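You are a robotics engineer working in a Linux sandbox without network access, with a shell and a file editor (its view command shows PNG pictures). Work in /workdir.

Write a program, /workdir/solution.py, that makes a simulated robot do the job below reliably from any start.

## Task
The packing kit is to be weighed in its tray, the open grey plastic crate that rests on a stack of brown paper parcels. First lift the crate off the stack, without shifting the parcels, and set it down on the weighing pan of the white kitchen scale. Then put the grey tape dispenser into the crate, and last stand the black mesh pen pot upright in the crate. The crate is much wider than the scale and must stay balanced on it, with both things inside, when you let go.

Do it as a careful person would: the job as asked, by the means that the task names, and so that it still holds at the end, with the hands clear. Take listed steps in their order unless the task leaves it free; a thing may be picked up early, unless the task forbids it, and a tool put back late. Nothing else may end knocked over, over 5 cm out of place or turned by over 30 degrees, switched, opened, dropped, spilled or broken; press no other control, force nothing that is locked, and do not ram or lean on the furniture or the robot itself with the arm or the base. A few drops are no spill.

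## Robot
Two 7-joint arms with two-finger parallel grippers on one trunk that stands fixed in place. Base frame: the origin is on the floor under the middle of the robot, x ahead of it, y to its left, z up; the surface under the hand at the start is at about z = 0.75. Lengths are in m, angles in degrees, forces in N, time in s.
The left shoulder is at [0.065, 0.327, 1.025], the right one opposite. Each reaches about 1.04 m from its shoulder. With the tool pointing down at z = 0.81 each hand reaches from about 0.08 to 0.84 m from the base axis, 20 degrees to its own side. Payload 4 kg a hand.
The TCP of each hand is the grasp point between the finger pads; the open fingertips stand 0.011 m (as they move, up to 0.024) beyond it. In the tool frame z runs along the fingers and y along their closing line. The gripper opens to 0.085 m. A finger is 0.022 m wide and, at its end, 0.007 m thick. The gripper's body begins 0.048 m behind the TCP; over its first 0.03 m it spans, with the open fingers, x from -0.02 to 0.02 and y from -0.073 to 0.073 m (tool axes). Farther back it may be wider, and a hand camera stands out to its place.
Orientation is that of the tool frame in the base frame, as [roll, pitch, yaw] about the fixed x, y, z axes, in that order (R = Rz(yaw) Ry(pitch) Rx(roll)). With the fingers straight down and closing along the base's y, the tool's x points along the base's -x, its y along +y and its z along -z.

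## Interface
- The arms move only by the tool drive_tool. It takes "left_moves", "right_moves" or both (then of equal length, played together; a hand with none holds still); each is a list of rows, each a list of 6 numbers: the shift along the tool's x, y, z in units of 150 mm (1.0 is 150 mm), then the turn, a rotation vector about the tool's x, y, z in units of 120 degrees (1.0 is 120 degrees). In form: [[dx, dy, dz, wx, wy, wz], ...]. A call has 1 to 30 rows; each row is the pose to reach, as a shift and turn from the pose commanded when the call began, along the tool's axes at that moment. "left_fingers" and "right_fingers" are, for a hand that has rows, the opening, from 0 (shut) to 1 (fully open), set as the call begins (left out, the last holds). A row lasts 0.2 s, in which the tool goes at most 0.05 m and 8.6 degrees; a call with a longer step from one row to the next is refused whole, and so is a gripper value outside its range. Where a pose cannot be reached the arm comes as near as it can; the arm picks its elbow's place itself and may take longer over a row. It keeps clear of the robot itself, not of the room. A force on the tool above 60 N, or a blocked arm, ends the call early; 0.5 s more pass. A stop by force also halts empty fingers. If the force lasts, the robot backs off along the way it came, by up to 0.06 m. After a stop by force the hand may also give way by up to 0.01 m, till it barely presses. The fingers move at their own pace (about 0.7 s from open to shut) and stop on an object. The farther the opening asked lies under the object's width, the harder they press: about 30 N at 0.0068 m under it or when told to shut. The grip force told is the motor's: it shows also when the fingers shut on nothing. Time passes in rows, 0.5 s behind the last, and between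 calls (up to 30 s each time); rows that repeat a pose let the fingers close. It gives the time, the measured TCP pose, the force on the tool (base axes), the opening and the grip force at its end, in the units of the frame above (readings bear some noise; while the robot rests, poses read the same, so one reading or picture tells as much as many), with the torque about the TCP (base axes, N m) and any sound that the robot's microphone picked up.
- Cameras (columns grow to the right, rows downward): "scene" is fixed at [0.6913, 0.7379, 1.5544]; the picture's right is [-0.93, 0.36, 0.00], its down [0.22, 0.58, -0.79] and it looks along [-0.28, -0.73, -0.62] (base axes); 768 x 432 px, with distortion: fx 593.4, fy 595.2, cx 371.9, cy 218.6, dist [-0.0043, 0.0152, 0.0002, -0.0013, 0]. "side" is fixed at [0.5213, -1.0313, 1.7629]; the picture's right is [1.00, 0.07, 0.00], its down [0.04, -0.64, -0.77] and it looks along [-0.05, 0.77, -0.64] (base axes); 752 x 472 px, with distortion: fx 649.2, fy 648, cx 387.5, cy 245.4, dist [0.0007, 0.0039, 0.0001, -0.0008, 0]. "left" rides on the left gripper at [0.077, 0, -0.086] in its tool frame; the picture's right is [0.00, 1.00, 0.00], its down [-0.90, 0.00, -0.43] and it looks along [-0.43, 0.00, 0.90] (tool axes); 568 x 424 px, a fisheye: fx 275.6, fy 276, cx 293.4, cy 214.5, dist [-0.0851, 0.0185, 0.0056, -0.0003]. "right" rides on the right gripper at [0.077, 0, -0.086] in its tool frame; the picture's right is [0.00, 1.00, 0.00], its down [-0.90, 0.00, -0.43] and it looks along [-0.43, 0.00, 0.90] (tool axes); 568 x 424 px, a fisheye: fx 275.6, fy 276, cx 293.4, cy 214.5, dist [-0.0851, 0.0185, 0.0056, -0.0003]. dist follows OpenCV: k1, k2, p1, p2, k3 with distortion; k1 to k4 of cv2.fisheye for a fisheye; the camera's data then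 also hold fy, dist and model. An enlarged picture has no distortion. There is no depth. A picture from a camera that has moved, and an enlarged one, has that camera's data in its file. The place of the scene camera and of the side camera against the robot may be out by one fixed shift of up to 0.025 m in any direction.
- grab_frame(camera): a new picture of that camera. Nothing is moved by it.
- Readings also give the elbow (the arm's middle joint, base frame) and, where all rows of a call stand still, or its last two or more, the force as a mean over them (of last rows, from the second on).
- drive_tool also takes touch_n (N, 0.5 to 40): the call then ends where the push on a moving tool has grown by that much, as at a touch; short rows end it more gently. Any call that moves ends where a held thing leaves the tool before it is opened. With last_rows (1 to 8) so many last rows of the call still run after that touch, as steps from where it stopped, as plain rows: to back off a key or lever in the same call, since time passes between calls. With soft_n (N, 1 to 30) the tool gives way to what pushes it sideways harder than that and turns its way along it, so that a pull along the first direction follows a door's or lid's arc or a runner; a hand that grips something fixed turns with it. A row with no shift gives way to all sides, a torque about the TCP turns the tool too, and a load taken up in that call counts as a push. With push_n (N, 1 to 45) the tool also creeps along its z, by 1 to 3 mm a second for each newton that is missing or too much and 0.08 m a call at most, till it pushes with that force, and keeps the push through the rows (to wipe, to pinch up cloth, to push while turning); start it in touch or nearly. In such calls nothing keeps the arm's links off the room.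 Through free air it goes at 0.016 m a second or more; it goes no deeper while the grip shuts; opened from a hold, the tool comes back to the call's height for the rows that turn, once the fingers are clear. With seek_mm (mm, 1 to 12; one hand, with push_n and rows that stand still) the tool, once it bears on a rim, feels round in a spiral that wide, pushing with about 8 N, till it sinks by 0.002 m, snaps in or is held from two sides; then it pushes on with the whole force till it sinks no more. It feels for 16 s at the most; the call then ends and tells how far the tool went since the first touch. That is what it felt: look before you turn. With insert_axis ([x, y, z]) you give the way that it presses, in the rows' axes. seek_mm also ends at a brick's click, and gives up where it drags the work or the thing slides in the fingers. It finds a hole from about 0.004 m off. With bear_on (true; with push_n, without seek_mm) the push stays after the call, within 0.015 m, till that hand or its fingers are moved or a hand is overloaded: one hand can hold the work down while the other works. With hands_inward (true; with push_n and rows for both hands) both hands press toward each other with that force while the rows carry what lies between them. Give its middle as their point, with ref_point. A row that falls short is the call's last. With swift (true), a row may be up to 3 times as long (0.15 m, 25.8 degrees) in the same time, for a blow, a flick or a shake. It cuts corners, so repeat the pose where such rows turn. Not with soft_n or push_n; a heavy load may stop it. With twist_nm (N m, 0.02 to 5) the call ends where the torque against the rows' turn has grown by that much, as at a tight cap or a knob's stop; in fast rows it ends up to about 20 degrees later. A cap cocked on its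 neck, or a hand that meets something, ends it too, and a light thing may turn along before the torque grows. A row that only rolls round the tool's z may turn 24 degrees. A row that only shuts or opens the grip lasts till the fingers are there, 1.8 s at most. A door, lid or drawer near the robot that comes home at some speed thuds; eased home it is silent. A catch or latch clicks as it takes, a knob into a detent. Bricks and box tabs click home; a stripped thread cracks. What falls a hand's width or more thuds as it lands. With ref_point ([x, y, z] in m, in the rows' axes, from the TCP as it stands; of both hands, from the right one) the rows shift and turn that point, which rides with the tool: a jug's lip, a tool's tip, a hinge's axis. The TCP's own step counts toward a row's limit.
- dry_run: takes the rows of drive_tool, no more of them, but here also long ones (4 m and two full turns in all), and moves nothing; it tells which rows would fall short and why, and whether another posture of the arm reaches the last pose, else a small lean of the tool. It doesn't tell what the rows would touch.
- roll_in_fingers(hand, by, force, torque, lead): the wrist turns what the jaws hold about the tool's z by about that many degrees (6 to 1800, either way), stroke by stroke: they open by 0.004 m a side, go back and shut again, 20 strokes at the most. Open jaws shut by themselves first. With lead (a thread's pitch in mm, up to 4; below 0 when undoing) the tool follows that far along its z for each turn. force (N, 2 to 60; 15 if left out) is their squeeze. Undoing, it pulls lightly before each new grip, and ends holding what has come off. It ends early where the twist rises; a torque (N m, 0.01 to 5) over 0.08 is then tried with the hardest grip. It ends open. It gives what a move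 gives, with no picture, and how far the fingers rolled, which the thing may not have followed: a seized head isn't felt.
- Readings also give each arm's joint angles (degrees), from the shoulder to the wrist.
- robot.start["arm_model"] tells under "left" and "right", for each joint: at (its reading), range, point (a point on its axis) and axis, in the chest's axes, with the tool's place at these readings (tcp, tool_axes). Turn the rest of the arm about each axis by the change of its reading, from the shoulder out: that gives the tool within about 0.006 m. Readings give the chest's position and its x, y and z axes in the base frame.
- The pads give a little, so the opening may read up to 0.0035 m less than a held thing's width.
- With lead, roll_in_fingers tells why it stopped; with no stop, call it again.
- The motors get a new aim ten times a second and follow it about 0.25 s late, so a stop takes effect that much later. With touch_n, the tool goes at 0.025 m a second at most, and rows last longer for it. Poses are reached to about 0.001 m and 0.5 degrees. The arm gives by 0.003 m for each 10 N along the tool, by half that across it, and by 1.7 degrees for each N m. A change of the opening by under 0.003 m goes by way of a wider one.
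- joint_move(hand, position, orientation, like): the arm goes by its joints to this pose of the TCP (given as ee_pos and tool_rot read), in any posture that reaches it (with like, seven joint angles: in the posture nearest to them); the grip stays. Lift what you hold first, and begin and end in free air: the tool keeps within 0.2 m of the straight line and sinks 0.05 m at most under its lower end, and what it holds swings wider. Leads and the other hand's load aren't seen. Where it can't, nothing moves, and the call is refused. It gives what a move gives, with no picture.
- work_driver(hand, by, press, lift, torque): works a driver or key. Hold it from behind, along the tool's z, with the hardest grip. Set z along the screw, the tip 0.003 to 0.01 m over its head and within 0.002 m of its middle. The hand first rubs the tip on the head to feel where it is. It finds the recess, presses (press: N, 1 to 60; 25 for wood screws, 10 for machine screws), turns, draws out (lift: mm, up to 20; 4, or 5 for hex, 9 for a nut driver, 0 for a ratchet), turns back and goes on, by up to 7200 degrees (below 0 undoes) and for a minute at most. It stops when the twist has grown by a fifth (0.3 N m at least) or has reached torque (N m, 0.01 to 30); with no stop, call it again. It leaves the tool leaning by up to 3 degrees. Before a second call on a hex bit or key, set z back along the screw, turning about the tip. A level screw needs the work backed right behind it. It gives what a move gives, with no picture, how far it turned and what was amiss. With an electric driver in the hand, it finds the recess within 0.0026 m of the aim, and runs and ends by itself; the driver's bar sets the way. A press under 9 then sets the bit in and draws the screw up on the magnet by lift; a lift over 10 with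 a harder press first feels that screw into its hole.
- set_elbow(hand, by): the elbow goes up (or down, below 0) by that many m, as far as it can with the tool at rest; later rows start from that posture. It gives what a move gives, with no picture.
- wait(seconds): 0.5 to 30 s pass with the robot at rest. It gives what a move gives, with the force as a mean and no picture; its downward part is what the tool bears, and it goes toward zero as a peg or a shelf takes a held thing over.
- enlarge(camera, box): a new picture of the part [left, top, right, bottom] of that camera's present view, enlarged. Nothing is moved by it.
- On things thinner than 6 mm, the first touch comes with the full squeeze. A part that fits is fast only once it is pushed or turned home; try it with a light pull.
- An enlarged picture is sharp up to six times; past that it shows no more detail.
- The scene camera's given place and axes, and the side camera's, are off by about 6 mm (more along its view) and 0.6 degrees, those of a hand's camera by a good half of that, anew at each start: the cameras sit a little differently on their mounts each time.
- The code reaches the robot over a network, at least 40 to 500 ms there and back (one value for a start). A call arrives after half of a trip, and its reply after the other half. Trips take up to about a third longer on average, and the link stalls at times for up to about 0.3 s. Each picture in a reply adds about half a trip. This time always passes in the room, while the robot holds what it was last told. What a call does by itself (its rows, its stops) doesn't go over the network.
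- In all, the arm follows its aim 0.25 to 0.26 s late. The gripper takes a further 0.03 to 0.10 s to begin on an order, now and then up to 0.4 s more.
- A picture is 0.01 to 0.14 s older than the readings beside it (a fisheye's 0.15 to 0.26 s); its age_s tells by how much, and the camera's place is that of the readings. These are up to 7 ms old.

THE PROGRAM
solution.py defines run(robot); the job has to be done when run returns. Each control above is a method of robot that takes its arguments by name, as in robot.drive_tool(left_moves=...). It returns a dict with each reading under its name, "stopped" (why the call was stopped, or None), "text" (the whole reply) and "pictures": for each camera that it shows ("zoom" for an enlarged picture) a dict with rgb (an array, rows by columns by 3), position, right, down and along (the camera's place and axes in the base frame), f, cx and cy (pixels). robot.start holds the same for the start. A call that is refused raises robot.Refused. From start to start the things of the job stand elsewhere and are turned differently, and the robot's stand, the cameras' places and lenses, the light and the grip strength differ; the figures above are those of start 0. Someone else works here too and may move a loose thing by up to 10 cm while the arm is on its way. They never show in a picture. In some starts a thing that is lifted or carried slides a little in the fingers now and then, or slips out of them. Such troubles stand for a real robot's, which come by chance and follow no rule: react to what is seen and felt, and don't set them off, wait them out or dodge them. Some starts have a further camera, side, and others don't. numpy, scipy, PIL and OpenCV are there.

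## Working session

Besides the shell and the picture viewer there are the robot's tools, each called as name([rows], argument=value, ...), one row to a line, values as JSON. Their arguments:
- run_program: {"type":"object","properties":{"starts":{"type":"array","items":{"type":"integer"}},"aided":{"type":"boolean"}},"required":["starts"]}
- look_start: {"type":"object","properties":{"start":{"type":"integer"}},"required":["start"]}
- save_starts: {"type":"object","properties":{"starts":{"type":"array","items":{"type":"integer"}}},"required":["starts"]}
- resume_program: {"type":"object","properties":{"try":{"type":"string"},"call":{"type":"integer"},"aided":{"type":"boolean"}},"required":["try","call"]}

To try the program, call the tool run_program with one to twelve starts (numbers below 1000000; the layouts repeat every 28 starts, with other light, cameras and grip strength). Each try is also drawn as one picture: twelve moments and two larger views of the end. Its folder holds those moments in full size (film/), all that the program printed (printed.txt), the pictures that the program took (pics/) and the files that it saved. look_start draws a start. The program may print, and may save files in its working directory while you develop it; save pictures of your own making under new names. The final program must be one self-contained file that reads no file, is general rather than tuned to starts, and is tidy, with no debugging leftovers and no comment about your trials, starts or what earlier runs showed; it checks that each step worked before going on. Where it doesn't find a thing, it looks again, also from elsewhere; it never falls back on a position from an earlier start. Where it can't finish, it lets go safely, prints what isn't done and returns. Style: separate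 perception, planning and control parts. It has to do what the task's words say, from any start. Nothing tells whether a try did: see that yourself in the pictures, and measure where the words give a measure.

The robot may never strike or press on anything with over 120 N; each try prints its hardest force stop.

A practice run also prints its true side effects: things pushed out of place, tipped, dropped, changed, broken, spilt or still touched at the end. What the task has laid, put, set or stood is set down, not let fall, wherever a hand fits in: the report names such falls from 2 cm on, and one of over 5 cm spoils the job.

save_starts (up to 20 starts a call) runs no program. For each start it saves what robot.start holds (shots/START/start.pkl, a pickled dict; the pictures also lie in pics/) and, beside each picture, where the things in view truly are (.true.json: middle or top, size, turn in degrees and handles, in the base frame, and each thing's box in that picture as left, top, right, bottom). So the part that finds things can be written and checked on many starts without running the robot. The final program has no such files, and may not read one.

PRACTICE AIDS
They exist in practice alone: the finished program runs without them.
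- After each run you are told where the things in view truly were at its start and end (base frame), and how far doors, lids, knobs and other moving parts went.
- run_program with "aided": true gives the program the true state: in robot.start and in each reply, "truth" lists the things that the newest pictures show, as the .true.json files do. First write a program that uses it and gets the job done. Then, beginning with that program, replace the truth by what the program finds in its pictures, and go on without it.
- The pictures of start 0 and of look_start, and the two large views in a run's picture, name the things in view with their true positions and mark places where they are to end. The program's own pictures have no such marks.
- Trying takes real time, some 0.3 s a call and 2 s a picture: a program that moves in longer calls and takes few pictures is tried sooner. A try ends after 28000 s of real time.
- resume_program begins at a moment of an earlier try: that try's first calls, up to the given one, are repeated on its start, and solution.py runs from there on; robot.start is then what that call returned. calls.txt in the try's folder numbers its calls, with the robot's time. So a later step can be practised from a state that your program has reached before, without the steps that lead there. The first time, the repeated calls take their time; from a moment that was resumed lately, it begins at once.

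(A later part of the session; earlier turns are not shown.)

```bash
cd /workdir; sed -n 1,420p dev/p2_vision.py
```

```text
# ======================================================================================
# Perception: pictures, shape models, search and fit
# ======================================================================================

# Pictures are read as log brightness, yellowness and redness. Which grows toward an edge's inner side:
BRIGHTER, DARKER, YELLOWER, EITHER = (1.0, 0.0, 0.0), (-1.0, 0.0, 0.0), (0.0, 2.0, 0.0), (0.0, 0.0, 0.0)
NO_FACE = np.zeros(3)

# What an edge piece serves for.
SEARCH, FIT, BOTH = 1, 2, 3

# How far a fit may shift (m) and turn (rad) a thing on a known surface, any other thing, and a camera.
RESTING = np.array([0.01, 0.01, 0.0, 0.0, 0.0, 0.1])
ANYHOW = np.array([0.01, 0.01, 0.005, 0.05, 0.05, 0.1])
MOUNT_ERROR = np.array([0.004, 0.004, 0.004, 0.005, 0.005, 0.005])


# How far from where it was last known a thing that has fallen is looked for.
FALLS_WITHIN = {"crate": 0.08, "scale": 0.08, "dispenser": 0.25, "pot": 0.35}


class View:
    """One picture with its camera's model."""

    def __init__(self, hand, picture, tool, opening):
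        self.hand, self.picture, self.tool = hand, picture, tool
        axes = Rotation.from_matrix(np.array([picture["right"], picture["down"], picture["along"]]).T)
        self.stated = pose(picture["position"], axes.as_matrix())
        self.frame, self.doubt = self.stated, MOUNT_ERROR
        self.height, self.width = picture["rgb"].shape[:2]
        self.usable = self._usable_pixels(opening)
        red, green, blue = np.moveaxis(np.log(picture["rgb"].astype(np.float32) + 15.0), 2, 0)
        colours = np.dstack([(red + green + blue) / 3, (red + green) / 2 - blue, red - green])
        self.sharp = cv2.GaussianBlur(colours, (0, 0), 0.7)
        self.soft = cv2.GaussianBlur(colours, (0, 0), 1.1)

    def _usable_pixels(self, opening):
        """All but the black corners of a fisheye and the hand's own parts."""
        mask = np.ones((self.height, self.width), np.uint8)
        dark = (cv2.blur(self.picture["rgb"].max(axis=2), (5, 5)) < 8).astype(np.uint8)
        labels = cv2.connectedComponents(dark)[1]
        corners = [label for label in labels[[0, 0, -1, -1], [0, -1, 0, -1]] if label]
        mask[np.isin(labels, corners)] = 0
        balls = hand_balls(opening)
        corners = np.array([(x, y, z) for x in (-1, 1) for y in (-1, 1) for z in (-1, 1)]) * 0.8
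        for side in (-1, 1):
            chain = balls[side * balls[:, 1] > 0]
            for group in (chain[:7], chain[6:8], chain[7:]):
                points = (group[:, None, :3] + group[:, None, 3:] * corners).reshape(-1, 3)
                outline = cv2.convexHull(self.project(place(self.tool, points)).astype(np.int32))
                cv2.fillConvexPoly(mask, outline, 0)
        palm = self.project(place(self.tool, [(0.0, 0.0, -0.045)]))[0]
        mask[int(palm[1]):] = 0
        return cv2.erode(mask, np.ones((15, 15), np.uint8))

    @property
    def eye(self):
        return self.frame[:3, 3]

    def project(self, points, frame=None):
        """Pixel coordinates of points; far outside the picture for those that the lens can't see."""
        picture = self.picture
        inner = local(self.frame if frame is None else frame, points)
        x, y, z = inner[..., 0], inner[..., 1], inner[..., 2]
        radius = np.hypot(x, y) + 1e-9
        angle = np.minimum(np.arctan2(radius, z), 1.6)
        gain = angle * np.polyval([*picture["dist"][::-1], 1.0], angle ** 2) / radius
        return np.stack([picture["f"] * gain * x + picture["cx"], picture["fy"] * gain * y + picture["cy"]], axis=-1)

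    def shows(self, pixels):
        columns, rows = np.moveaxis(np.round(pixels).astype(int), -1, 0)
        inside = (columns > 1) & (columns < self.width - 2) & (rows > 1) & (rows < self.height - 2)
        return inside & (self.usable[rows * inside, columns * inside] > 0)

    def sees(self, points, screens):
        """Which points are in the picture and behind none of the screens."""
        visible = self.shows(self.project(points))
        for screen in screens:
            visible &= ~screen.hides(points, self.eye)
        return visible

    @staticmethod
    def read(image, pixels):
        return cv2.remap(image, pixels.astype(np.float32), None, cv2.INTER_LINEAR, borderMode=cv2.BORDER_REPLICATE)

    def from_above(self, xs, ys, z):
        """The picture laid on the level plane at height z (rows along x), and where it is known."""
        grid = np.dstack(np.broadcast_arrays(xs[:, None], ys[None, :], z))
        pixels = self.project(grid)
        return self.read(self.soft, pixels), self.shows(pixels)


class Shape:
    """Short pieces of a thing's edges in its own frame.

    Each has a direction, the way to the edge's inner side, the colour step expected there, and
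    may be an edge only while one face looks toward the camera and another one looks away.
    A rounded edge is given by the axis and the radius of its bulge.
    """

    def __init__(self, span, yaw_step, reach, bar, least, foreign=(0.0, 0.0, 0.0)):
        self.span, self.yaw_step = span, yaw_step        # the degrees of yaw to search, and the step
        self.reach = reach                               # m to probe beside an edge
        self.bar, self.least = bar, least                # the score and the share seen that count as found
        self.foreign = np.float32(foreign)               # how much a step in each channel speaks against it
        self.pieces = []

    def line(self, start, end, inward, colour, spacing, facing=NO_FACE, averted=NO_FACE, bulge=0.0, use=BOTH):
        start, end = np.asarray(start, float), np.asarray(end, float)
        count = max(1, round(np.linalg.norm(end - start) / spacing))
        for share in (np.arange(count) + 0.5) / count:
            self.pieces.append(np.concatenate([start + share * (end - start), unit(end - start), unit(inward),
                                               facing, averted, colour, [bulge, use]]))

    def chain(self, corners, inward, colour, spacing, **details):
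        for start, end in zip(corners, corners[1:]):
            self.line(start, end, inward, colour, spacing, **details)

    def loop(self, corners, colour, spacing, **details):
        """The closed level outline through the corners, which run counter-clockwise."""
        for start, end in zip(corners, np.roll(corners, -1, axis=0)):
            self.line(start, end, np.cross(Z, end - start), colour, spacing, **details)

    def circle(self, middle, radius, colour, count, **details):
        angles = np.arange(count) * 2 * np.pi / count
        rim = radius / np.cos(np.pi / count) * np.stack([np.cos(angles), np.sin(angles), 0 * angles], axis=1)
        self.loop(np.asarray(middle) + rim, colour, np.inf, **details)

    def finish(self):
        table = np.array(self.pieces)
        self.axes, self.along, self.inward, self.facing, self.averted = np.split(table[:, :15], 5, axis=1)
        self.colour, self.bulge = table[:, 15:18], table[:, 18:19]
        self.searched, self.fitted = table[:, 19] != FIT, table[:, 19] != SEARCH
        self.points = self.axes - self.bulge * self.inward
        return self

    def silhouette(self, eye):
        """Where the pieces are for an eye at this point of the own frame, and the ways to their inner sides."""
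        across = np.cross(self.along, eye - self.axes)
        inward = unit(across) * np.sign(np.sum(across * self.inward, axis=1, keepdims=True))
        nearness = np.minimum(self.bulge ** 2 / np.sum(across ** 2, axis=1, keepdims=True), 0.5)
        return self.axes - self.bulge / np.sqrt(1.0 - nearness) * inward, inward

    def exposed(self, eye):
        """Which pieces are edges for an eye at this point of the own frame."""
        to_eye = eye - self.points
        return (np.sum(self.facing * to_eye, axis=1) >= 0) & (np.sum(self.averted * to_eye, axis=1) <= 0)

    def visible(self, view, frame, screens):
        """Which pieces the view shows with the thing at this pose."""
        return view.sees(place(frame, self.points), screens) & self.exposed(local(frame, view.eye))


def rounded_rectangle(size, radius, z):
    corners = []
    for quarter, (sx, sy) in enumerate([(1, 1), (-1, 1), (-1, -1), (1, -1)]):
        for angle in np.radians(90 * quarter + np.array([0, 30, 60, 90])):
            corners.append((sx * (size[0] / 2 - radius) + radius * np.cos(angle),
                            sy * (size[1] / 2 - radius) + radius * np.sin(angle), z))
    return np.array(corners)


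def crate_shape():
    shape = Shape(span=180, yaw_step=4, reach=0.006, bar=0.62, least=0.25)
    for row in range(-2, 3):
        for column in range(-3, 4):
            middle = np.array([0.048 * row + HOLES_OFFSET, 0.0429 * column, CRATE_FLOOR])
            for side in (X, Y, -X, -Y):
                edge, half = middle + 0.0124 * side, 0.008 * np.cross(Z, side)
                shape.line(edge - half, edge + half, -side, EITHER, np.inf, averted=-side - 0.2 * Z,
                           use=FIT if (row + column) % 2 else BOTH)
    for side, across in ((X, Y), (-X, Y), (Y, X), (-Y, X)):
        half = across * (CRATE_SIZE / 2 - 0.02)
        rim, foot = side * CRATE_SIZE / 2 + CRATE_SIZE[2] * Z, side * (CRATE_SIZE / 2 - 0.001) + 0.003 * Z
        shape.line(rim - half, rim + half, -side - Z, EITHER, 0.012, averted=side)
        shape.line(foot - half, foot + half, Z - side, EITHER, 0.012, facing=side, use=FIT)
    return shape.finish()


def stack_shape():
    shape = Shape(span=12, yaw_step=3, reach=0.006, bar=0.65, least=0.08)
    for side, across in ((X, Y), (-X, Y), (Y, X), (-Y, X)):
        edge, half, up = side * STACK_SIZE / 2, across * (STACK_SIZE / 2 - 0.002), STACK_SIZE[2] * Z
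        shape.line(edge - half, edge + half, unit(Z - side), YELLOWER, 0.01, facing=side - 0.15 * Z)
        shape.line(edge - half + up, edge + half + up, -side, YELLOWER, 0.01, averted=side)
        for end in (-1, 1):
            corner = edge + end * across * STACK_SIZE / 2
            shape.line(corner, corner + up, -end * across, YELLOWER, 0.008, facing=side, averted=end * across,
                       use=FIT)
    return shape.finish()


def scale_shape():
    shape = Shape(span=360, yaw_step=4, reach=0.005, bar=0.7, least=0.45)
    shape.loop(rounded_rectangle(SCALE_SIZE + 0.001, 0.02, SCALE_SIZE[2] - 0.002), BRIGHTER, 0.012)
    shape.circle(BUTTON_MIDDLE - 0.001 * Z, BUTTON_RADIUS, DARKER, 12)
    return shape.finish()


def dispenser_shape():
    """Mainly the yellowish tape, from the cutter over the roll; then the grey body's outline."""
    shape = Shape(span=360, yaw_step=8, reach=0.004, bar=0.66, least=0.3, foreign=(0.0, 0.0, 3.0))
    cutter, hub, radius = np.array([-0.066, 0.0, 0.061]), np.array([0.023, 0.0, 0.042]), 0.0345
    roll = [hub + radius * np.array([np.cos(angle), 0.0, np.sin(angle)]) for angle in np.radians([100, 80, 60, 40, 20])]
    profile = np.array([(-0.068, 0.0, 0.056), (-0.058, 0.0, 0.047), (-0.045, 0.0, 0.032), (-0.030, 0.0, 0.030),
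                        (0.0, 0.0, 0.036), (0.030, 0.0, 0.050), (0.050, 0.0, 0.042), (0.066, 0.0, 0.031)])
    for side in (Y, -Y):
        band, beside_roll = 0.010 * side, 0.4 * cutter + 0.6 * roll[0]
        shape.line(cutter + band, beside_roll + band, -side, YELLOWER, 0.006)
        shape.line(beside_roll + band, roll[0] + band, -side, YELLOWER, 0.006, averted=side - 0.2 * Z)
        for start, end in zip(roll, roll[1:]):
            shape.line(start + band, end + band, -side, YELLOWER, 0.006, facing=unit(start + end - 2 * hub),
                       averted=side - 0.1 * Z)
        shape.chain(profile + 0.026 * side, -side - Z, EITHER, 0.012, averted=side - 0.1 * Z, bulge=0.003, use=FIT)
        foot = 0.028 * side + 0.003 * Z
        shape.line(foot - 0.065 * X, foot + 0.065 * X, Z - side, EITHER, 0.015, facing=side - 0.1 * Z, use=FIT)
    shape.line(cutter - 0.008 * Y, cutter + 0.008 * Y, X, YELLOWER, 0.003)
    shape.line(hub - 0.008 * Y, hub + 0.008 * Y, -X - 0.3 * Z, YELLOWER, 0.003, bulge=radius)
    return shape.finish()


def pot_shape():
    """The dark bands round its mouth and its foot."""
    shape = Shape(span=0, yaw_step=8, reach=0.003, bar=0.62, least=0.2)
    shape.circle((0.0, 0.0, POT_HEIGHT - 0.004), POT_RADIUS + 0.0026, DARKER, 32, use=SEARCH)
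    shape.circle((0.0, 0.0, POT_HEIGHT - 0.004), POT_RADIUS - 0.0045, BRIGHTER, 24, use=SEARCH)
    shape.circle((0.0, 0.0, 0.006), POT_RADIUS + 0.0023, DARKER, 28, use=SEARCH)
    for angle in np.radians(np.arange(0, 360, 10)):
        out = np.array([np.cos(angle), np.sin(angle), 0.0])
        half = 0.002 * np.cross(Z, out)
        for radius, z, inward, face in ((0.0403, 0.097, -out - Z, -out), (0.0408, 0.091, Z - out, out),
                                        (0.0380, 0.095, out - Z, out), (0.0383, 0.090, out + Z, -out),
                                        (0.0400, 0.000, Z - out, out), (0.0400, 0.009, -out - Z, -out)):
            edge = radius * out + z * Z
            shape.line(edge - half, edge + half, inward, DARKER, np.inf, facing=face, use=FIT)
    return shape.finish()


def fan_shape():
    """The front of its white foot, and the dial on that."""
    shape = Shape(span=360, yaw_step=10, reach=0.005, bar=0.68, least=0.45, foreign=(0.0, 0.5, 0.5))
    rim = [(FAN_FOOT_RADIUS * np.cos(angle), FAN_FOOT_RADIUS * np.sin(angle), 0.011)
           for angle in np.radians(np.arange(75, 286, 7.5))]
    for start, end in zip(rim, rim[1:]):
        shape.line(start, end, np.cross(Z, np.subtract(end, start)), BRIGHTER, np.inf)
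    shape.circle((-0.059, 0.0, 0.044), 0.015, DARKER, 12)
    return shape.finish()


SHAPES = {"crate": crate_shape(), "stack": stack_shape(), "scale": scale_shape(),
          "dispenser": dispenser_shape(), "pot": pot_shape(), "fan": fan_shape()}


class Ballot:
    """A picture seen from above round a point, on which a shape's edge pieces vote for its place."""

    RISE = 0.005    # from one level plane to the next

    def __init__(self, view, shape, middle, radius, screens):
        self.view, self.shape, self.screens = view, shape, screens
        self.middle = np.array([middle[0], middle[1], 0.0])
        self.narrow = radius < 0.3 * np.linalg.norm(view.eye - middle)
        self.step = 0.75 * shape.reach
        self.cells = int(radius / self.step)
        self.margin = int((np.linalg.norm(shape.points, axis=1).max() + 0.02) / self.step)
        self.layer, self.votes = lru_cache(40)(self._layer), lru_cache(400)(self._votes)

    def _layer(self, level):
        ticks = np.arange(-self.cells - self.margin, self.cells + self.margin + 1) * self.step
        colours, known = self.view.from_above(self.middle[0] + ticks, self.middle[1] + ticks, level * self.RISE)
        return np.where(known[..., None], colours, np.float32(np.nan))

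    def _votes(self, level, rows, columns, levels, colour):
        """For each cell, how well the step from it to one further in fits the colour, from -50 to 50."""
        steps = np.roll(self.layer(level + levels), (-rows, -columns), axis=(0, 1)) - self.layer(level)
        if any(colour):
            vote = steps @ np.float32(colour) - np.abs(steps) @ self.shape.foreign
        else:
            vote = np.abs(steps) @ np.float32([1.0, 1.0, 0.0]) - 0.1
        return np.nan_to_num(np.clip(250.0 * vote, -50.0, 50.0)).astype(np.int8)

    def _tally(self, attitude):
        shape, size = self.shape, 2 * self.cells + 1
        if self.narrow:
            voting = shape.searched & shape.visible(self.view, shifted(attitude, self.middle), self.screens)
        else:
            voting = shape.searched & shape.exposed(local(attitude, attitude[:3, 3] + Z))
        outer, inner = (np.round(place(attitude, (shape.points + way * shape.reach * shape.inward)[voting])
                                 / (self.step, self.step, self.RISE)).astype(int) for way in (-1, 1))
        total = np.full((size, size), -7 * voting.sum(), np.int16)
        for (row, column, level), inward, colour in zip((outer + (self.margin, self.margin, 0)).tolist(),
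                                                        (inner - outer).tolist(), shape.colour[voting].tolist()):
            total += self.votes(level, *inward, tuple(colour))[row:row + size, column:column + size]
        return total

    def winners(self, attitudes, count):
        """The likeliest poses. An attitude is a pose above the origin, so it fixes height and orientation."""
        tallies = np.array([self._tally(attitude) for attitude in attitudes])
        best = tallies.max(axis=0)
        peaks = np.argwhere((best >= cv2.dilate(best, np.ones((7, 7), np.uint8))) & (best > 0))
        return [shifted(attitudes[tallies[:, row, column].argmax()],
                        self.middle + self.step * np.array([row - self.cells, column - self.cells, 0.0]))
                for row, column in peaks[np.argsort(-best[tuple(peaks.T)])[:count]]]


@dataclass
class Matches:
    """Edge pieces of a shape and the places in one picture where they were seen."""
    view: View
    points: np.ndarray
    pixels: np.ndarray
    normals: np.ndarray
    weights: np.ndarray

    def errors(self, frame, camera=None):
        return np.sum((self.view.project(place(frame, self.points), camera) - self.pixels) * self.normals, axis=1)


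def match_edges(view, shape, frame, reach, screens):
    """Looks across each visible edge piece, up to reach pixels either way, for its colour step."""
    visible = shape.fitted & shape.visible(view, frame, screens)
    if visible.sum() < 12:
        return None
    edges, inward = (part[visible] for part in shape.silhouette(local(frame, view.eye)))
    points, axes, colour = place(frame, edges), frame[:3, :3].T, shape.colour[visible]
    pixels = view.project(points)
    tangents = unit(view.project(points + 0.001 * shape.along[visible] @ axes) - pixels)
    normals = np.stack([-tangents[:, 1], tangents[:, 0]], axis=1)
    inward = view.project(points + 0.001 * inward @ axes) - pixels
    normals *= np.where(np.sum(normals * inward, axis=1) < 0, -1, 1)[:, None]
    offsets = np.arange(-round(2 * reach) - 4, round(2 * reach) + 5) / 2
    across = pixels[:, None] + offsets[:, None] * normals[:, None]
    profile = np.mean([view.read(view.sharp, across + aside * tangents[:, None]) for aside in (-1.5, 0, 1.5)], axis=0)
    steps, offsets = profile[:, 6:] - profile[:, :-6], offsets[3:-3]
    strength = np.where(colour.any(axis=1)[:, None], np.sum(steps * colour[:, None], axis=2),
                        np.linalg.norm(steps * (1.0, 1.5, 0.0), axis=2)) - np.abs(steps) @ shape.foreign
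    left, middle, right = strength[:, :-2], strength[:, 1:-1], strength[:, 2:]
    offsets = offsets[1:-1]
    merit = np.where((middle >= left) & (middle > right), np.maximum(middle, 0), 0)
    pick = np.arange(len(points)), np.argmax(np.sqrt(merit) * np.exp(-0.5 * (offsets / reach) ** 2), axis=1)
    curvature = np.maximum(2 * middle[pick] - left[pick] - right[pick], 1e-6)
    found = offsets[pick[1]] + np.clip(0.25 * (right[pick] - left[pick]) / curvature, -0.25, 0.25)
    weights = np.clip((merit[pick] - 0.03) / 0.09, 0.0, 1.0)
    return Matches(view, edges, pixels + found[:, None] * normals, normals, weights)


def solve(errors_of, weights, spread, softness):
    """Robust least squares for a change whose parts are expected to lie within the given spread."""
    free = np.flatnonzero(spread)
    basis = np.diag(spread)[free]
    change = np.zeros(len(free))
    errors = errors_of(change @ basis)
    slopes = np.stack([(errors_of(0.01 * row) - errors) / 0.01 for row in basis], axis=1)
    for scale in (3.0, 2.0, 1.4, 1.0, 1.0):
        trust = weights / (1.0 + ((errors + slopes @ change) / (scale * softness)) ** 2)
        change = np.linalg.solve(slopes.T @ (trust[:, None] * slopes) + np.eye(len(free)), -slopes.T @ (trust * errors))
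    return change @ basis


@dataclass
class Sighting:
    kind: str
    frame: np.ndarray
    score: float      # the share of the visible edge pieces that the picture bears out
    seen: float       # the share of all edge pieces that it bears out
    matches: Matches

    @property
    def merit(self):
        return self.score * np.sqrt(self.seen)


def fit(view, kind, frame, screens, freedom=RESTING, slack=0.008):
    """Draws a shape, from a pose that is right to within slack, onto the edges in a picture."""
    shape, freedom = SHAPES[kind], np.maximum(freedom, view.doubt)
    scale = view.picture["f"] / np.linalg.norm(view.eye - frame[:3, 3])
    for share in (1.0, 1.0, 0.6, 0.35, 0.2, 0.0):
        own_walls = solids_of(kind, frame)[1:] if kind == "crate" else []
        matches = match_edges(view, shape, frame, max(share * slack * scale, 0.002 * scale, 2.0), [*screens, *own_walls])
        if matches is None:
            return Sighting(kind, frame, 0.0, 0.0, None)
        softness = max(0.3 * share * slack * scale, 0.001 * scale, 1.0)
        frame = nudged(frame, solve(lambda change: matches.errors(nudged(frame, change)), matches.weights, freedom, softness))
    borne_out = matches.weights * np.exp(-0.5 * (matches.errors(frame) / (1.3 * softness)) ** 2)
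    return Sighting(kind, frame, borne_out.mean(), borne_out.sum() / shape.fitted.sum(), matches)


def best_of(sightings, expected=False):
    """The best convincing sighting, or None. Less will do for a thing that is where it is expected."""
    def convincing(sighting):
        shape = SHAPES[sighting.kind]
        bar, least = (0.72 * shape.bar, 0.4 * shape.least) if expected else (shape.bar, shape.least)
        return sighting.score >= bar and sighting.seen >= least

    return max(filter(convincing, filter(None, sightings)), key=lambda sighting: sighting.merit, default=None)


def support_height(things, point):
    """The height of the topmost surface at a point: the table, the parcels, the scale or the crate's floor."""
    heights = [TABLE_Z]
    for kind, size, top in (("stack", STACK_SIZE, STACK_SIZE[2]), ("scale", SCALE_SIZE, SCALE_SIZE[2]),
                            ("crate", CRATE_SIZE, CRATE_FLOOR)):
        if kind in things:
            frame = things[kind]
            if np.all(np.abs(local(frame, (point[0], point[1], frame[2, 3]))[:2]) < size[:2] / 2):
                heights.append(frame[2, 3] + top)
    return max(heights)


def usual_heights(kind):
    return {TABLE_Z + STACK_SIZE[2], TABLE_Z + SCALE_SIZE[2]} if kind == "crate" else {TABLE_Z}


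def levelled(kind, frame):
    """A roughly seen pose, set level at the nearest height at which such a thing stands."""
    return level_pose(*frame[:2, 3], min(usual_heights(kind), key=lambda z: abs(z - frame[2, 3])), yaw_of(frame))


def level_attitudes(kind, others, about, radius, fallen):
    """Groups of attitudes in which a thing can rest on the surfaces near a pose."""
```

```bash
cd /workdir; sed -n 420,650p dev/p2_vision.py
```

```text
    """Groups of attitudes in which a thing can rest on the surfaces near a pose."""
    shape, heights = SHAPES[kind], usual_heights(kind)
    if kind in LOOSE:
        ticks = np.linspace(-radius, radius, 9)
        heights = {support_height(others, about[:2, 3] + (x, y)) for x in ticks for y in ticks}
    for z in heights:
        for index, posture in enumerate(postures(kind)[:None if fallen else 1]):
            span = 360 if index else shape.span
            yaws = yaw_of(about) + np.arange(-span / 2, span / 2 + 1, shape.yaw_step)
            for group in np.array_split(yaws, 2 if span == 360 else 1):
                yield [level_pose(0.0, 0.0, z, yaw) @ posture for yaw in group]


def tilted_attitudes(about):
    """Groups of attitudes in which the crate can lean on something, or hang, after it has slipped."""
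    for z in np.arange(TABLE_Z + 0.015, TABLE_Z + STACK_SIZE[2] + 0.04, 0.015):
        yield [level_pose(0.0, 0.0, z, yaw_of(about) + yaw) @ turn(X, roll) @ turn(Y, pitch)
               for yaw in (-6, 0, 6) for roll in range(-24, 25, 6) for pitch in (-7, 0, 7)]


def sightings_near(view, kind, things, about, radius, fallen=False):
    """Fits of a thing within a radius of a pose; if it may have fallen, in other postures as well."""
    others = {name: frame for name, frame in things.items() if name != kind}
    screens = obstacles(others)
    ballot = Ballot(view, SHAPES[kind], about[:3, 3], radius, screens)
    for group in level_attitudes(kind, others, about, radius, fallen):
        for start in ballot.winners(group, 4):
            if kind not in LOOSE or rests_on_support(kind, start, others):
                yield fit(view, kind, start, screens)
    if fallen and kind == "crate":
        for group in tilted_attitudes(about):
            for start in ballot.winners(group, 2):
                yield fit(view, kind, fit(view, kind, start, screens, ANYHOW).frame, screens, ANYHOW)


def rests_on_support(kind, frame, others):
    outline = place(frame, OUTLINES[kind][:, :3])
    return abs(outline[:, 2].min() - support_height(others, outline.mean(axis=0))) < 0.005


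def recognise(view, kind, things, about, radius, fallen=False):
    return best_of(sightings_near(view, kind, things, about, radius, fallen))


def track(view, kind, things, held=False):
    """The sighting of a thing at about its known pose, or None."""
    frame, screens = things[kind], obstacles(things, without=(kind,))
    attitudes = [turn(Z, yaw) @ shifted(frame, -frame[:3, 3] * (1, 1, 0)) for yaw in (0, -4, 4)]
    starts = [frame, *Ballot(view, SHAPES[kind], frame[:3, 3], 0.02, screens).winners(attitudes, 2)]
    sightings = [fit(view, kind, start, screens, ANYHOW if held else RESTING) for start in starts]
    if kind == "crate" and not held:
        leaning = fit(view, kind, fit(view, kind, frame, screens, ANYHOW).frame, screens, ANYHOW)
        if tilt_of(leaning.frame) > LEVEL_WITHIN and leaning.merit > 1.2 * max(each.merit for each in sightings):
            sightings.append(leaning)
    return best_of(sightings, expected=True)


def is_still_there(view, kind, things):
    """Whether a close view, in which fingers hide part of a thing, bears out its known pose."""
    sighting = fit(view, kind, things[kind], obstacles(things, without=(kind,)))
    return sighting.score >= 0.6 * SHAPES[kind].bar and displacement(kind, things[kind], sighting.frame) <= 0.01


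def right_way_round(views, things):
    """The crate's pose or its twin turned by half, whichever the views bear out: its holes lie off its middle."""
    screens = obstacles(things, without=("crate",))
    twins = things["crate"], things["crate"] @ pose(2 * HOLES_OFFSET * X) @ turn(Z, 180)
    return max(twins, key=lambda frame: sum(fit(view, "crate", frame, screens, slack=0.002).seen for view in views))


class Eyes:
    """The two hand cameras, with the errors of their mounts and their latest views."""

    def __init__(self, robot, body):
        self.robot, self.body = robot, body
        self.mounts, self.doubt = {hand: np.eye(4) for hand in HANDS}, MOUNT_ERROR
        self.views = deque(maxlen=24)
        for hand in HANDS:
            self._keep(hand, robot.start["pictures"][hand])

    def _keep(self, hand, picture):
        view = View(hand, picture, self.body.tool(hand), self.body.opening(hand))
        view.frame, view.doubt = view.stated @ self.mounts[hand], self.doubt
        self.views.append(view)
        return view

    def look(self, hand):
        return self._keep(hand, self.robot.grab_frame(camera=hand)["pictures"][hand])

    def calibrate(self, things):
        """Finds the mounts' errors from the views so far, and returns the things' corrected poses.

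        The things must have stood still, level and at known heights, while the hands turned.
        """
        for _ in range(3):
            sightings = filter(None, (track(view, kind, things) for view in self.views for kind in things))
            sightings = [sighting for sighting in sightings if distance(sighting.frame, things[sighting.kind]) < 0.02]
            if not sightings:
                raise Setback("the cameras' views don't agree")
            self.mounts, things = self._adjusted(things, sightings)
            for view in self.views:
                view.frame = view.stated @ self.mounts[view.hand]
        self.doubt = np.zeros(6)
        for view in self.views:
            view.doubt = self.doubt
        return things

    def _adjusted(self, things, sightings):
        """The mounts and the poses that agree best with the edges of all these sightings."""
        def unpack(change):
            parts = change.reshape(-1, 6)
            return ({hand: self.mounts[hand] @ nudged(np.eye(4), part) for hand, part in zip(HANDS, parts)},
                    {kind: nudged(things[kind], part) for kind, part in zip(things, parts[len(HANDS):])})

        def errors_of(change):
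            mounts, frames = unpack(change)
            return np.concatenate([matches.errors(frames[kind], matches.view.stated @ mounts[matches.view.hand])
                                   for kind, matches in edges])

        edges = [(sighting.kind, sighting.matches) for sighting in sightings]
        spread = np.concatenate([MOUNT_ERROR] * len(HANDS) + [RESTING] * len(things))
        return unpack(solve(errors_of, np.concatenate([matches.weights for _, matches in edges]), spread, 1.5))


class Scene:
    """What is known of the things' places."""

    # Anywhere this far out something tall may stand, for all that is known before the survey.
    UNSURVEYED = block(pose((1.1, 0.0, TABLE_Z)), (1.0, 4.0, 0.45))

    def __init__(self):
        self.things = {}        # the pose of each thing whose place is known
        self.lost = {}          # where each of the others was last
        self.dropped = set()    # things that fell and haven't been set down since
        self.surveyed = False

    def solids(self, without=()):
        """What a hand has to keep clear of."""
        solids = obstacles(self.things, without)
        if "crate" in self.lost:
            solids += solids_of("crate", self.lost["crate"])
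        return solids if self.surveyed or "fan" in self.things else [*solids, self.UNSURVEYED]

    def lose(self, kind):
        if kind in self.things:
            self.lost[kind] = self.things.pop(kind)

    def spot(self, kind, views):
        """Searches some views for a thing and tells whether it is in one."""
        sightings, last = [], self.lost.get(kind)
        for view in views:
            if kind == "stack":
                about, radius = self.things["crate"], 0.04
            else:
                ahead = view.eye + 0.15 * view.frame[:3, 2]
                about, radius = level_pose(*ahead, 0.0 if last is None else yaw_of(last)), 0.5
            sightings.append(recognise(view, kind, self.things, about, radius))
            if last is not None and (kind in self.dropped or sightings[-1] is None):
                sightings.append(recognise(view, kind, self.things, last, FALLS_WITHIN[kind], fallen=True))
        sighting = best_of(sightings)
        if sighting is not None:
            self.things[kind] = sighting.frame
            self.lost.pop(kind, None)
        return sighting is not None

    def shows(self, view, kind):
        """Whether a view should show nearly all of a thing, and from near enough."""
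        points = place(self.things[kind], SHAPES[kind].points)
        return (view.sees(points, obstacles(self.things, without=(kind,))).mean() > 0.9
                and distance(view.frame, self.things[kind]) < 0.55)

    def confirm(self, view, kind):
        """Brings a thing's pose up to date from a view. It is a setback if the thing has gone elsewhere."""
        before = self.things[kind]
        sighting, nearby = track(view, kind, self.things), recognise(view, kind, self.things, before, 0.13)
        if nearby is not None and (sighting is None or nearby.merit > 1.1 * sighting.merit):
            sighting = nearby
        if sighting is None:
            self.lose(kind)
            raise Setback(f"the {kind} isn't seen where it was")
        moved = displacement(kind, before, sighting.frame) > (0.006 if kind == "scale" else 0.02)
        if moved or kind != "scale":
            self.things[kind] = sighting.frame
        if moved:
            raise Setback(f"the {kind} has moved")

    def glance(self, view, kinds):
        """Confirms those of the things that a view shows well."""
        for kind in kinds:
            if kind in self.things and self.shows(view, kind):
                self.confirm(view, kind)


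class BareTable:
    """How much plain table there is round each point, as far as the views show it."""

    CELL = 0.005

    def __init__(self, views, things, anchor):
        """Only plain surface that joins the anchor, a thing known to stand on the table, counts as table."""
        self.xs, self.ys = np.arange(0.1, 1.1, self.CELL), np.arange(-0.9, 0.9, self.CELL)
        self.grid = np.dstack(np.broadcast_arrays(self.xs[:, None], self.ys[None, :], TABLE_Z))
        self.room = np.zeros(self.grid.shape[:2], np.float32)
        surely_table = solids_of(anchor, things[anchor])[0].gap(self.grid) < 0.03
        for view in views:
            plain = self._plain(view, obstacles(things))
            labels = cv2.connectedComponents(plain.astype(np.uint8), connectivity=4)[1]
            table = np.isin(labels, labels[plain & surely_table]).astype(np.uint8)
            self.room = np.maximum(self.room, cv2.distanceTransform(table, cv2.DIST_L2, 5) * self.CELL)

    def _plain(self, view, screens):
        """The cells in which a view shows no edge, but for specks. Dark ground is allowed more grain."""
        colours = cv2.GaussianBlur(view.from_above(self.xs, self.ys, TABLE_Z)[0], (0, 0), 0.8)
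        steps = cv2.morphologyEx(colours, cv2.MORPH_GRADIENT, np.ones((3, 3), np.uint8)) @ np.float32([1.0, 2.0, 2.0])
        edges = steps > 0.08 + 6.0 / np.exp(colours[..., 0])
        _, labels, sizes, _ = cv2.connectedComponentsWithStats(edges.astype(np.uint8))
        edges &= sizes[labels, cv2.CC_STAT_AREA] > 20
        plain = ~edges & view.sees(self.grid, screens) & (np.linalg.norm(self.grid - view.eye, axis=2) < 0.7)
        return cv2.morphologyEx(plain.astype(np.uint8), cv2.MORPH_OPEN, np.ones((5, 5), np.uint8)) > 0

    def points(self, room):
        """A sparse grid of the points with that much room."""
        return self.grid[::3, ::3][self.room[::3, ::3] >= room]

    def room_at(self, points):
        cells = np.round((points[..., :2] - (self.xs[0], self.ys[0])) / self.CELL).astype(int)
        return self.room[tuple(np.moveaxis(np.clip(cells, 0, np.array(self.room.shape) - 1), -1, 0))]
```

```bash
cd /workdir; cat dev/p3_planning.py
```

```text
# ======================================================================================
# Planning: goals, grasps, spots, lookouts and routes
# ======================================================================================

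DOWN = turn(Y, 180)                                         # the tool pointing down, closing along y
TABLE = block(pose((0.0, 0.0, TABLE_Z - 1.0)), (4.0, 4.0, 1.0))
CLUTTER = block(pose((0.0, 0.0, TABLE_Z)), (4.0, 4.0, 0.10))  # where small unknown things may stand
BACK_OFF = pose((0.0, 0.0, -0.075))                         # from a grasp to where the hand waits and looks
WALL_BACK_OFF = pose((0.0, 0.0, -0.05))                     # the same for the crate's walls

# Steps from row to row (m).
FREE, LADEN, CAREFUL, GUARDED, CREEPING = 0.035, 0.025, 0.012, 0.005, 0.002


def clearance(frames, balls, solids):
    """For each frame, the least gap between the balls that ride on it and the solids."""
    points = place(frames, balls[:, :3])
    return np.min([(solid.gap(points) - balls[:, 3]).min(axis=-1) for solid in solids], axis=0)


def crowding(gaps, least, ample):
    """A cost that is nothing for an ample gap and endless for one below the least."""
    return np.where(gaps < least, np.inf, 4.0 * (np.maximum(ample - gaps, 0.0) / (ample - least)) ** 2)


def button_gap(scale, crates):
    """How far the scale's button stays outside the crate's underside."""
    inner = np.einsum("...i,...ij->...j", place(scale, BUTTON_MIDDLE) - crates[..., :3, 3], crates[..., :3, :2])
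    return (np.abs(inner) - CRATE_SIZE[:2] / 2).max(axis=-1) - BUTTON_RADIUS


def crate_is_on_pan(things):
    crate, scale = things["crate"], things["scale"]
    offset = np.abs(local(scale, crate[:3, 3]) - PAN_MIDDLE)
    return bool(tilt_of(crate) < LEVEL_WITHIN and offset[2] < 0.008 and np.all(offset[:2] < PAN_SIZE / 2 - 0.005)
                and button_gap(scale, crate) > -0.003)


def is_in_crate(things, kind):
    outline = local(things["crate"], place(things[kind], OUTLINES[kind][:, :3]))
    return bool(np.all(np.abs(outline[:, :2]) < CRATE_SIZE[:2] / 2) and abs(outline[:, 2].min() - CRATE_FLOOR) < 0.012
                and (kind != "pot" or tilt_of(things[kind]) < 10.0))


def plan_berth(things):
    """The crate's pose nearest the pan's middle that leaves the button and the parcels untouched."""
    scale = things["scale"]
    ticks = np.arange(-0.06, 0.061, 0.002)
    offsets = np.array([(x, y, 0.0) for x in ticks for y in ticks if np.hypot(x, y) < 0.065])
    yaws = np.arange(-25.0, 25.1)
    square_on = 180.0 * round(yaw_of(things["crate"]) / 180.0)
    berths = arrayed([turn(Z, square_on + yaw) for yaw in yaws], place(scale, PAN_MIDDLE + offsets))
    costs = (np.linalg.norm(offsets, axis=1) + 0.00005 * np.abs(yaws)[:, None]).ravel()
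    order = np.argsort(costs)
    order = order[button_gap(scale, berths[order]) >= 0.006]
    fixtures = obstacles(things, without=("crate", "scale", *LOOSE))
    for batch in np.array_split(order, len(order) // 500 + 1):
        free = batch[clearance(berths[batch], OUTLINES["crate"], fixtures) >= 0.009]
        if len(free):
            return berths[free[0]]
    raise Setback("there is no room for the crate on the scale")


def rim_grasp(azimuth, radius, height, lean):
    """The tool pinching a rim, leaning along it."""
    crossing = pose((-0.009 * np.sin(np.radians(lean)), radius, height))
    return turn(Z, azimuth) @ crossing @ turn(Y, -lean) @ DOWN @ pose((0.0, 0.0, 0.004))


def both_ways(grasps):
    return np.array([grasp @ turn(Z, roll) for grasp in grasps for roll in (0, 180)])


@dataclass
class Handling:
    grasps: np.ndarray   # tool poses in the thing's frame
    opening: float       # of the fingers on the way in
    widths: tuple        # the openings that show a proper hold
    touch: float         # N that tell a hand that the thing meets its support
    leeway: float        # how much higher than planned that may happen
    back_off: np.ndarray  # from the grasp to where the hand waits and looks


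HANDLING = {
    "crate": Handling(both_ways([rim_grasp(azimuth, (CRATE_SIZE[1] - CRATE_WALL) / 2, CRATE_SIZE[2], lean)
                                 for azimuth in (0, 180) for lean in range(-30, 31, 10)]),
                      opening=0.034, widths=(0.005, 0.022), touch=4.0, leeway=0.008, back_off=WALL_BACK_OFF),
    "dispenser": Handling(both_ways([pose((0.0, 0.0, 0.031)) @ DOWN]
                                    + [pose((0.005, 0.0, 0.036)) @ turn(X, roll) @ DOWN for roll in (-90, 90)]),
                          opening=FULL_OPENING, widths=(0.045, 0.078), touch=4.0, leeway=0.025, back_off=BACK_OFF),
    "pot": Handling(both_ways([rim_grasp(azimuth, POT_RADIUS - 0.002, POT_HEIGHT, lean)
                               for azimuth in range(0, 360, 30) for lean in range(-45, 46, 15)]),
                    opening=0.040, widths=(0.002, 0.020), touch=2.5, leeway=0.025, back_off=BACK_OFF),
}


class Arm:
    """What one arm can reach, and the ways that its hand can take."""

    def __init__(self, hand, start):
        model = start["arm_model"][hand]
        joints = np.array(model["point"])
        self.hand, self.side = hand, 1 if hand == "left" else -1
        self.shoulder = joints[1] + start["chest position"]
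        self.wrist_back = np.linalg.norm(model["tcp"] - joints[5])
        self.upper_arm, self.forearm = np.linalg.norm(joints[[3, 5]] - joints[[1, 3]], axis=1)
        self.span = self.upper_arm + self.forearm - 0.02
        self.rest = level_pose(0.36, self.side * 0.60, 1.13, self.side * 45) @ DOWN

    def _wrists(self, tools):
        return tools[..., :3, 3] - self.wrist_back * tools[..., :3, 2] - self.shoulder

    def _angles(self, tools):
        """The tool's lean (a rotation vector), its heading, and the wrist's twist that this takes."""
        pointing, wrists = tools[..., :3, 2], self._wrists(tools)
        lean = unit(np.cross(-Z, pointing)) * np.degrees(np.arccos(np.clip(-pointing[..., 2:], -1.0, 1.0)))
        forward = Rotation.from_rotvec(-lean, degrees=True).apply(-tools[..., :3, 0])
        azimuth = np.degrees(np.arctan2(wrists[..., 1], wrists[..., 0]))
        twist = (self.side * (np.degrees(np.arctan2(forward[..., 1], forward[..., 0])) - azimuth) + 60.0) % 360.0 - 60.0
        return lean, azimuth + self.side * twist, twist

    def heading(self, tools):
        return self._angles(tools)[1]

    def usual_joints(self, tool):
        """Joint angles from which the arm is free to move on: with the elbow up and a little outward."""
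        _, heading, twist = self._angles(tool)
        return np.array([twist - self.side * heading - 30.0, 20.0, -30.0, 80.0, 10.0, 90.0,
                         np.clip(175.0 - twist, -150.0, 150.0)])

    def strain(self, tools):
        """A cost that grows toward the arm's limits and is endless beyond them."""
        lean, _, twist = self._angles(tools)
        lean, reach = np.linalg.norm(lean, axis=-1), np.linalg.norm(self._wrists(tools), axis=-1)
        return (crowding(self.span - reach, 0.0, 0.06) + crowding(reach, 0.26, 0.34) + (lean / 35.0) ** 2
                + crowding(np.minimum(twist + 45.0, 290.0 - twist), 0.0, 60.0) + np.where(lean > 65.0, np.inf, 0.0))

    def line(self, start, goal, step):
        """The poses, row by row, from one tool pose to another, turning the way that the wrist can."""
        leans, headings, _ = self._angles(np.array([start, goal]))
        turning = np.linalg.norm(leans[1] - leans[0]) + abs(headings[1] - headings[0])
        count = int(np.ceil(max(distance(start, goal) / step, turning / min(7.0, 250.0 * step + 1.0), 1.0)))
        shares = np.arange(1, count + 1)[:, None] / count
        path = np.tile(np.eye(4), (count, 1, 1))
        path[:, :3, 3] = start[:3, 3] + shares * (goal[:3, 3] - start[:3, 3])
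        swing = Rotation.from_rotvec(leans[0] + shares * (leans[1] - leans[0]), degrees=True)
        spin = Rotation.from_rotvec((headings[0] + shares * (headings[1] - headings[0])) * Z, degrees=True)
        path[:, :3, :3] = (swing * spin).as_matrix() @ DOWN[:3, :3]
        return path

    def _raised(self, tool, height, back):
        """The tool at a height at least, drawn toward the shoulder as far as asked or needed."""
        tool = shifted(tool, max(height - tool[2, 3], 0.0) * Z)
        wrist = self._wrists(tool)
        room = np.sqrt(max((self.span - 0.002) ** 2 - wrist[2] ** 2, 0.0))
        return shifted(tool, -max(np.linalg.norm(wrist[:2]) - room, back) * unit(wrist * (1, 1, 0)))

    def route(self, start, goal, balls, solids, step):
        """The lowest free way up, across and down for the balls that ride on the tool, or None."""
        solids = [*solids, TABLE]
        at_ends = np.minimum(clearance(np.array([start, goal]), balls, solids), 0.008) - 0.002
        for back in (0.0, 0.08, 0.16):
            for height in np.arange(min(start[2, 3], goal[2, 3]), 1.3, 0.015):
                over_start, over_goal = self._raised(start, height, back), self._raised(goal, height, back)
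                across = np.concatenate([[over_start], self.line(over_start, over_goal, step)])
                if clearance(across, balls, [*solids, CLUTTER]).min() < 0.025:
                    continue
                up, down = self.line(start, over_start, 0.6 * step), self.line(over_goal, goal, CAREFUL)
                if (clearance(up, balls, solids).min() >= at_ends[0] and clearance(down, balls, solids).min() >= at_ends[1]
                        and np.all(np.isfinite(self.strain(across[1:])))):
                    return np.concatenate([up, across, [over_goal], down])
        return None

    def lookouts(self, tool, target, solids, screens, eyes_used):
        """Tool poses from which the camera sees round a point, the best first and none like an earlier one."""
        sideways = unit(np.cross(target - self.shoulder, Z))
        ray = np.array([-0.22, 0.0, 0.975])
        tools = np.array([pose(target) @ turn(sideways, lean) @ turn(Z, heading) @ DOWN @ pose(-CAMERA_PLACE - far * ray)
                          for lean in (0, 15, 30) for heading in range(0, 360, 30) for far in (0.30, 0.36, 0.42)])
        eyes = place(tools, CAMERA_PLACE[None])[:, 0]
        points = patch_around(target)
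        hidden = [np.any([screen.hides(points, eye) for screen in [*screens, TABLE]], axis=0).mean() for eye in eyes]
        gaps = clearance(tools, hand_balls(FULL_OPENING), [*solids, CLUTTER])
        # With the upper arm upright, the first and the third joint wind up against each other.
        off_upright = np.linalg.norm(self._wrists(tools) - self.upper_arm * Z, axis=1) - self.forearm
        costs = (self.strain(tools) + crowding(gaps, 0.03, 0.06) + crowding(off_upright, 0.0, 0.06)
                 + 6.0 * np.array(hidden) + np.linalg.norm(tools[:, :3, 3] - tool[:3, 3], axis=1) / 0.3
                 + np.abs(self.heading(tools) - self.heading(tool)) / 150.0)
        for eye in eyes_used:
            costs += 6.0 * np.exp(-(np.linalg.norm(eyes - eye, axis=1) / 0.08) ** 2)
        return tools[ranked(costs)]

    def grasp_costs(self, tools, opening, solids):
        """What speaks against having the hand at each of these poses, and backed off from it."""
        costs = np.maximum(self.strain(tools), self.strain(shifted(tools, 0.15 * Z)).clip(max=6.0))
        costs[np.isinf(self.strain(tools @ BACK_OFF))] = np.inf
        usable, balls = np.isfinite(costs), hand_balls(opening)
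        if usable.any():
            gaps = np.minimum(clearance(tools[usable], balls, solids), clearance(tools[usable] @ BACK_OFF, balls, solids))
            costs[usable] += crowding(gaps, 0.005, 0.03) + crowding(clearance(tools[usable], balls, [TABLE]), 0.003, 0.004)
        return costs


def ranked(costs):
    """The indices of the finite costs, the least first."""
    order = np.argsort(costs)
    return order[np.isfinite(costs[order])]


def arrayed(attitudes, points):
    """Every attitude at every point."""
    frames = np.repeat(np.asarray(attitudes), len(points), axis=0)
    frames[:, :3, 3] += np.tile(points, (len(attitudes), 1))
    return frames


def wall_grasps(arm, crate, berth):
    """The grasps on the crate's wall at this arm's side that serve for the whole way, the best first."""
    grasps = HANDLING["crate"].grasps
    grasps = grasps[arm.side * ((crate @ grasps)[:, 1, 3] - crate[1, 3]) > 0]
    stations = (crate @ grasps @ WALL_BACK_OFF, lifted(berth) @ grasps)
    costs = sum(arm.strain(tools) + np.abs(arm.heading(tools)) / 20.0 for tools in stations)
    return grasps[ranked(costs)]


def part_way(start, goal, share):
    turning = Rotation.from_matrix(goal[:3, :3] @ start[:3, :3].T).as_rotvec()
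    return nudged(start, share * np.concatenate([goal[:3, 3] - start[:3, 3], turning]))


def thing_line(start, goal, step):
    """A carried thing's poses, row by row, from one pose to another."""
    count = int((distance(start, goal) + 0.0035 * angle_between(start, goal)) / step) + 1
    return np.array([part_way(start, goal, row / count) for row in range(1, count + 1)])


def lifted(crate):
    """The crate level, clear of the parcels and no lower than any part of its underside is now."""
    highest = crate[2, 3] + np.abs(crate[2, :2]) @ CRATE_SIZE[:2] / 2
    return level_pose(*crate[:2, 3], max(highest, TABLE_Z + STACK_SIZE[2] + 0.03), yaw_of(crate))


def footprint(berth):
    """The room that the crate takes up in its berth, down to the table."""
    return block(berth, CRATE_SIZE + 0.1 * Z, -0.05 * Z)


def pick_options(arms, things, kind):
    """Each (cost, arm, grasp) by which a loose thing can be taken where it is, the best first."""
    handling, solids, options = HANDLING[kind], obstacles(things, without=(kind,)), []
    for arm in arms:
        costs = arm.grasp_costs(things[kind] @ handling.grasps, handling.opening, solids)
        options += [(costs[index], arm, handling.grasps[index]) for index in ranked(costs)]
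    return sorted(options, key=lambda option: option[0])


def is_in_the_way(arms, things, kind, berth):
    """Whether a loose thing lies in the crate's berth, or so near that it couldn't be taken from there."""
    if is_in_crate(things, kind):
        return False
    options = pick_options(arms, {**things, "crate": berth}, kind)
    return (clearance(things[kind], OUTLINES[kind], [footprint(berth)]) < 0.02
            or not options or options[0][0] > 5.0)


def setting_attitudes(things, kind):
    """The ways to stand a loose thing: upright, but for a dispenser that has come to lie on its side."""
    lying = kind == "dispenser" and tilt_of(things[kind]) > 45.0
    posture = postures(kind)[1 if things[kind][2, 1] > 0 else 2] if lying else np.eye(4)
    return [turn(Z, yaw) @ posture for yaw in range(0, 360, 15 if kind == "dispenser" else 30)]


def best_spots(frames, costs):
    order = ranked(costs)[:900]
    return frames[order], costs[order]


def spots_in_crate(things, kind):
    """Places on the crate's floor with their costs: best over the pan, each thing toward its own end."""
    crate = things["crate"]
    wanted = place(things["scale"], PAN_MIDDLE) + {"dispenser": -0.04, "pot": 0.06}[kind] * Y
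    floor = place(crate, [(x, y, CRATE_FLOOR) for x in np.arange(-0.105, 0.11, 0.015) for y in np.arange(-0.135, 0.14, 0.015)])
    frames = arrayed(setting_attitudes(things, kind), floor)
    around = solids_of("crate", crate)[1:] + obstacles(things, without=(kind, "crate", "scale"))
    middles = place(frames, OUTLINES[kind][:, :3].mean(axis=0)[None])[:, 0]
    return best_spots(frames, np.linalg.norm(middles[:, :2] - wanted[:2], axis=1) / 0.03
                      + crowding(clearance(frames, OUTLINES[kind], around), 0.012, 0.03))


def spots_on_table(things, kind, berth, bare):
    """Places on the bare table, out of the crate's way, with their costs."""
    frames = arrayed(setting_attitudes(things, kind), bare.points(0.05))
    room = bare.room_at(place(frames, OUTLINES[kind][:, :3])).min(axis=1)
    frames, room = frames[room > 0.015], room[room > 0.015]
    around = [*obstacles(things, without=(kind,)), footprint(berth)]
    return best_spots(frames, np.linalg.norm(frames[:, :3, 3] - things[kind][:3, 3], axis=1) / 0.15
                      + crowding(room, 0.015, 0.04) + crowding(clearance(frames, OUTLINES[kind], around), 0.035, 0.07))


@dataclass
class Transfer:
    arm: Arm
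    grasp: np.ndarray    # the tool in the thing's frame
    spot: np.ndarray     # where the thing is to stand


def plan_transfers(arms, tools, things, kind, spots, kept_free=()):
    """Ways to take a loose thing to one of the spots, the best first."""
    frames, spot_costs = spots
    solids = [*obstacles(things, without=(kind,)), *kept_free]
    options = []
    for pick_cost, arm, grasp in pick_options(arms, things, kind)[:20] if len(frames) else []:
        taking, setting = arm.heading(things[kind] @ grasp), arm.heading(frames @ grasp)
        costs = (pick_cost + spot_costs + arm.grasp_costs(frames @ grasp, HANDLING[kind].opening, solids)
                 + np.abs(setting - taking) / 120.0 + abs(taking - arm.heading(tools[arm.hand])) / 240.0)
        options += [(costs[index], Transfer(arm, grasp, frames[index])) for index in ranked(costs)[:1]]
    return [transfer for _, transfer in sorted(options, key=lambda option: option[0])]


def patch_around(point):
    """Points on a level square round one that is to be looked at."""
    ticks = np.linspace(-0.08, 0.08, 5)
    return point + np.array([(x, y, 0.0) for x in ticks for y in ticks])


def next_place_to_search(views, solids, near):
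    """The place on the table that the views have shown least, the nearer to a point the better."""
    def promise(point):
        patch = patch_around(point)
        unseen = np.all([solid.gap(patch) > 0.03 for solid in [*solids, TABLE]], axis=0).astype(float)
        for view in views:
            unseen[view.sees(patch, solids) & (np.linalg.norm(patch - view.eye, axis=1) < 0.5)] *= 0.2
        return unseen.mean() / (0.3 + np.linalg.norm(point[:2] - near[:2]))

    return max((np.array([x, y, TABLE_Z + 0.05]) for x in (0.35, 0.55, 0.75) for y in np.arange(-0.6, 0.61, 0.15)),
               key=promise)
```

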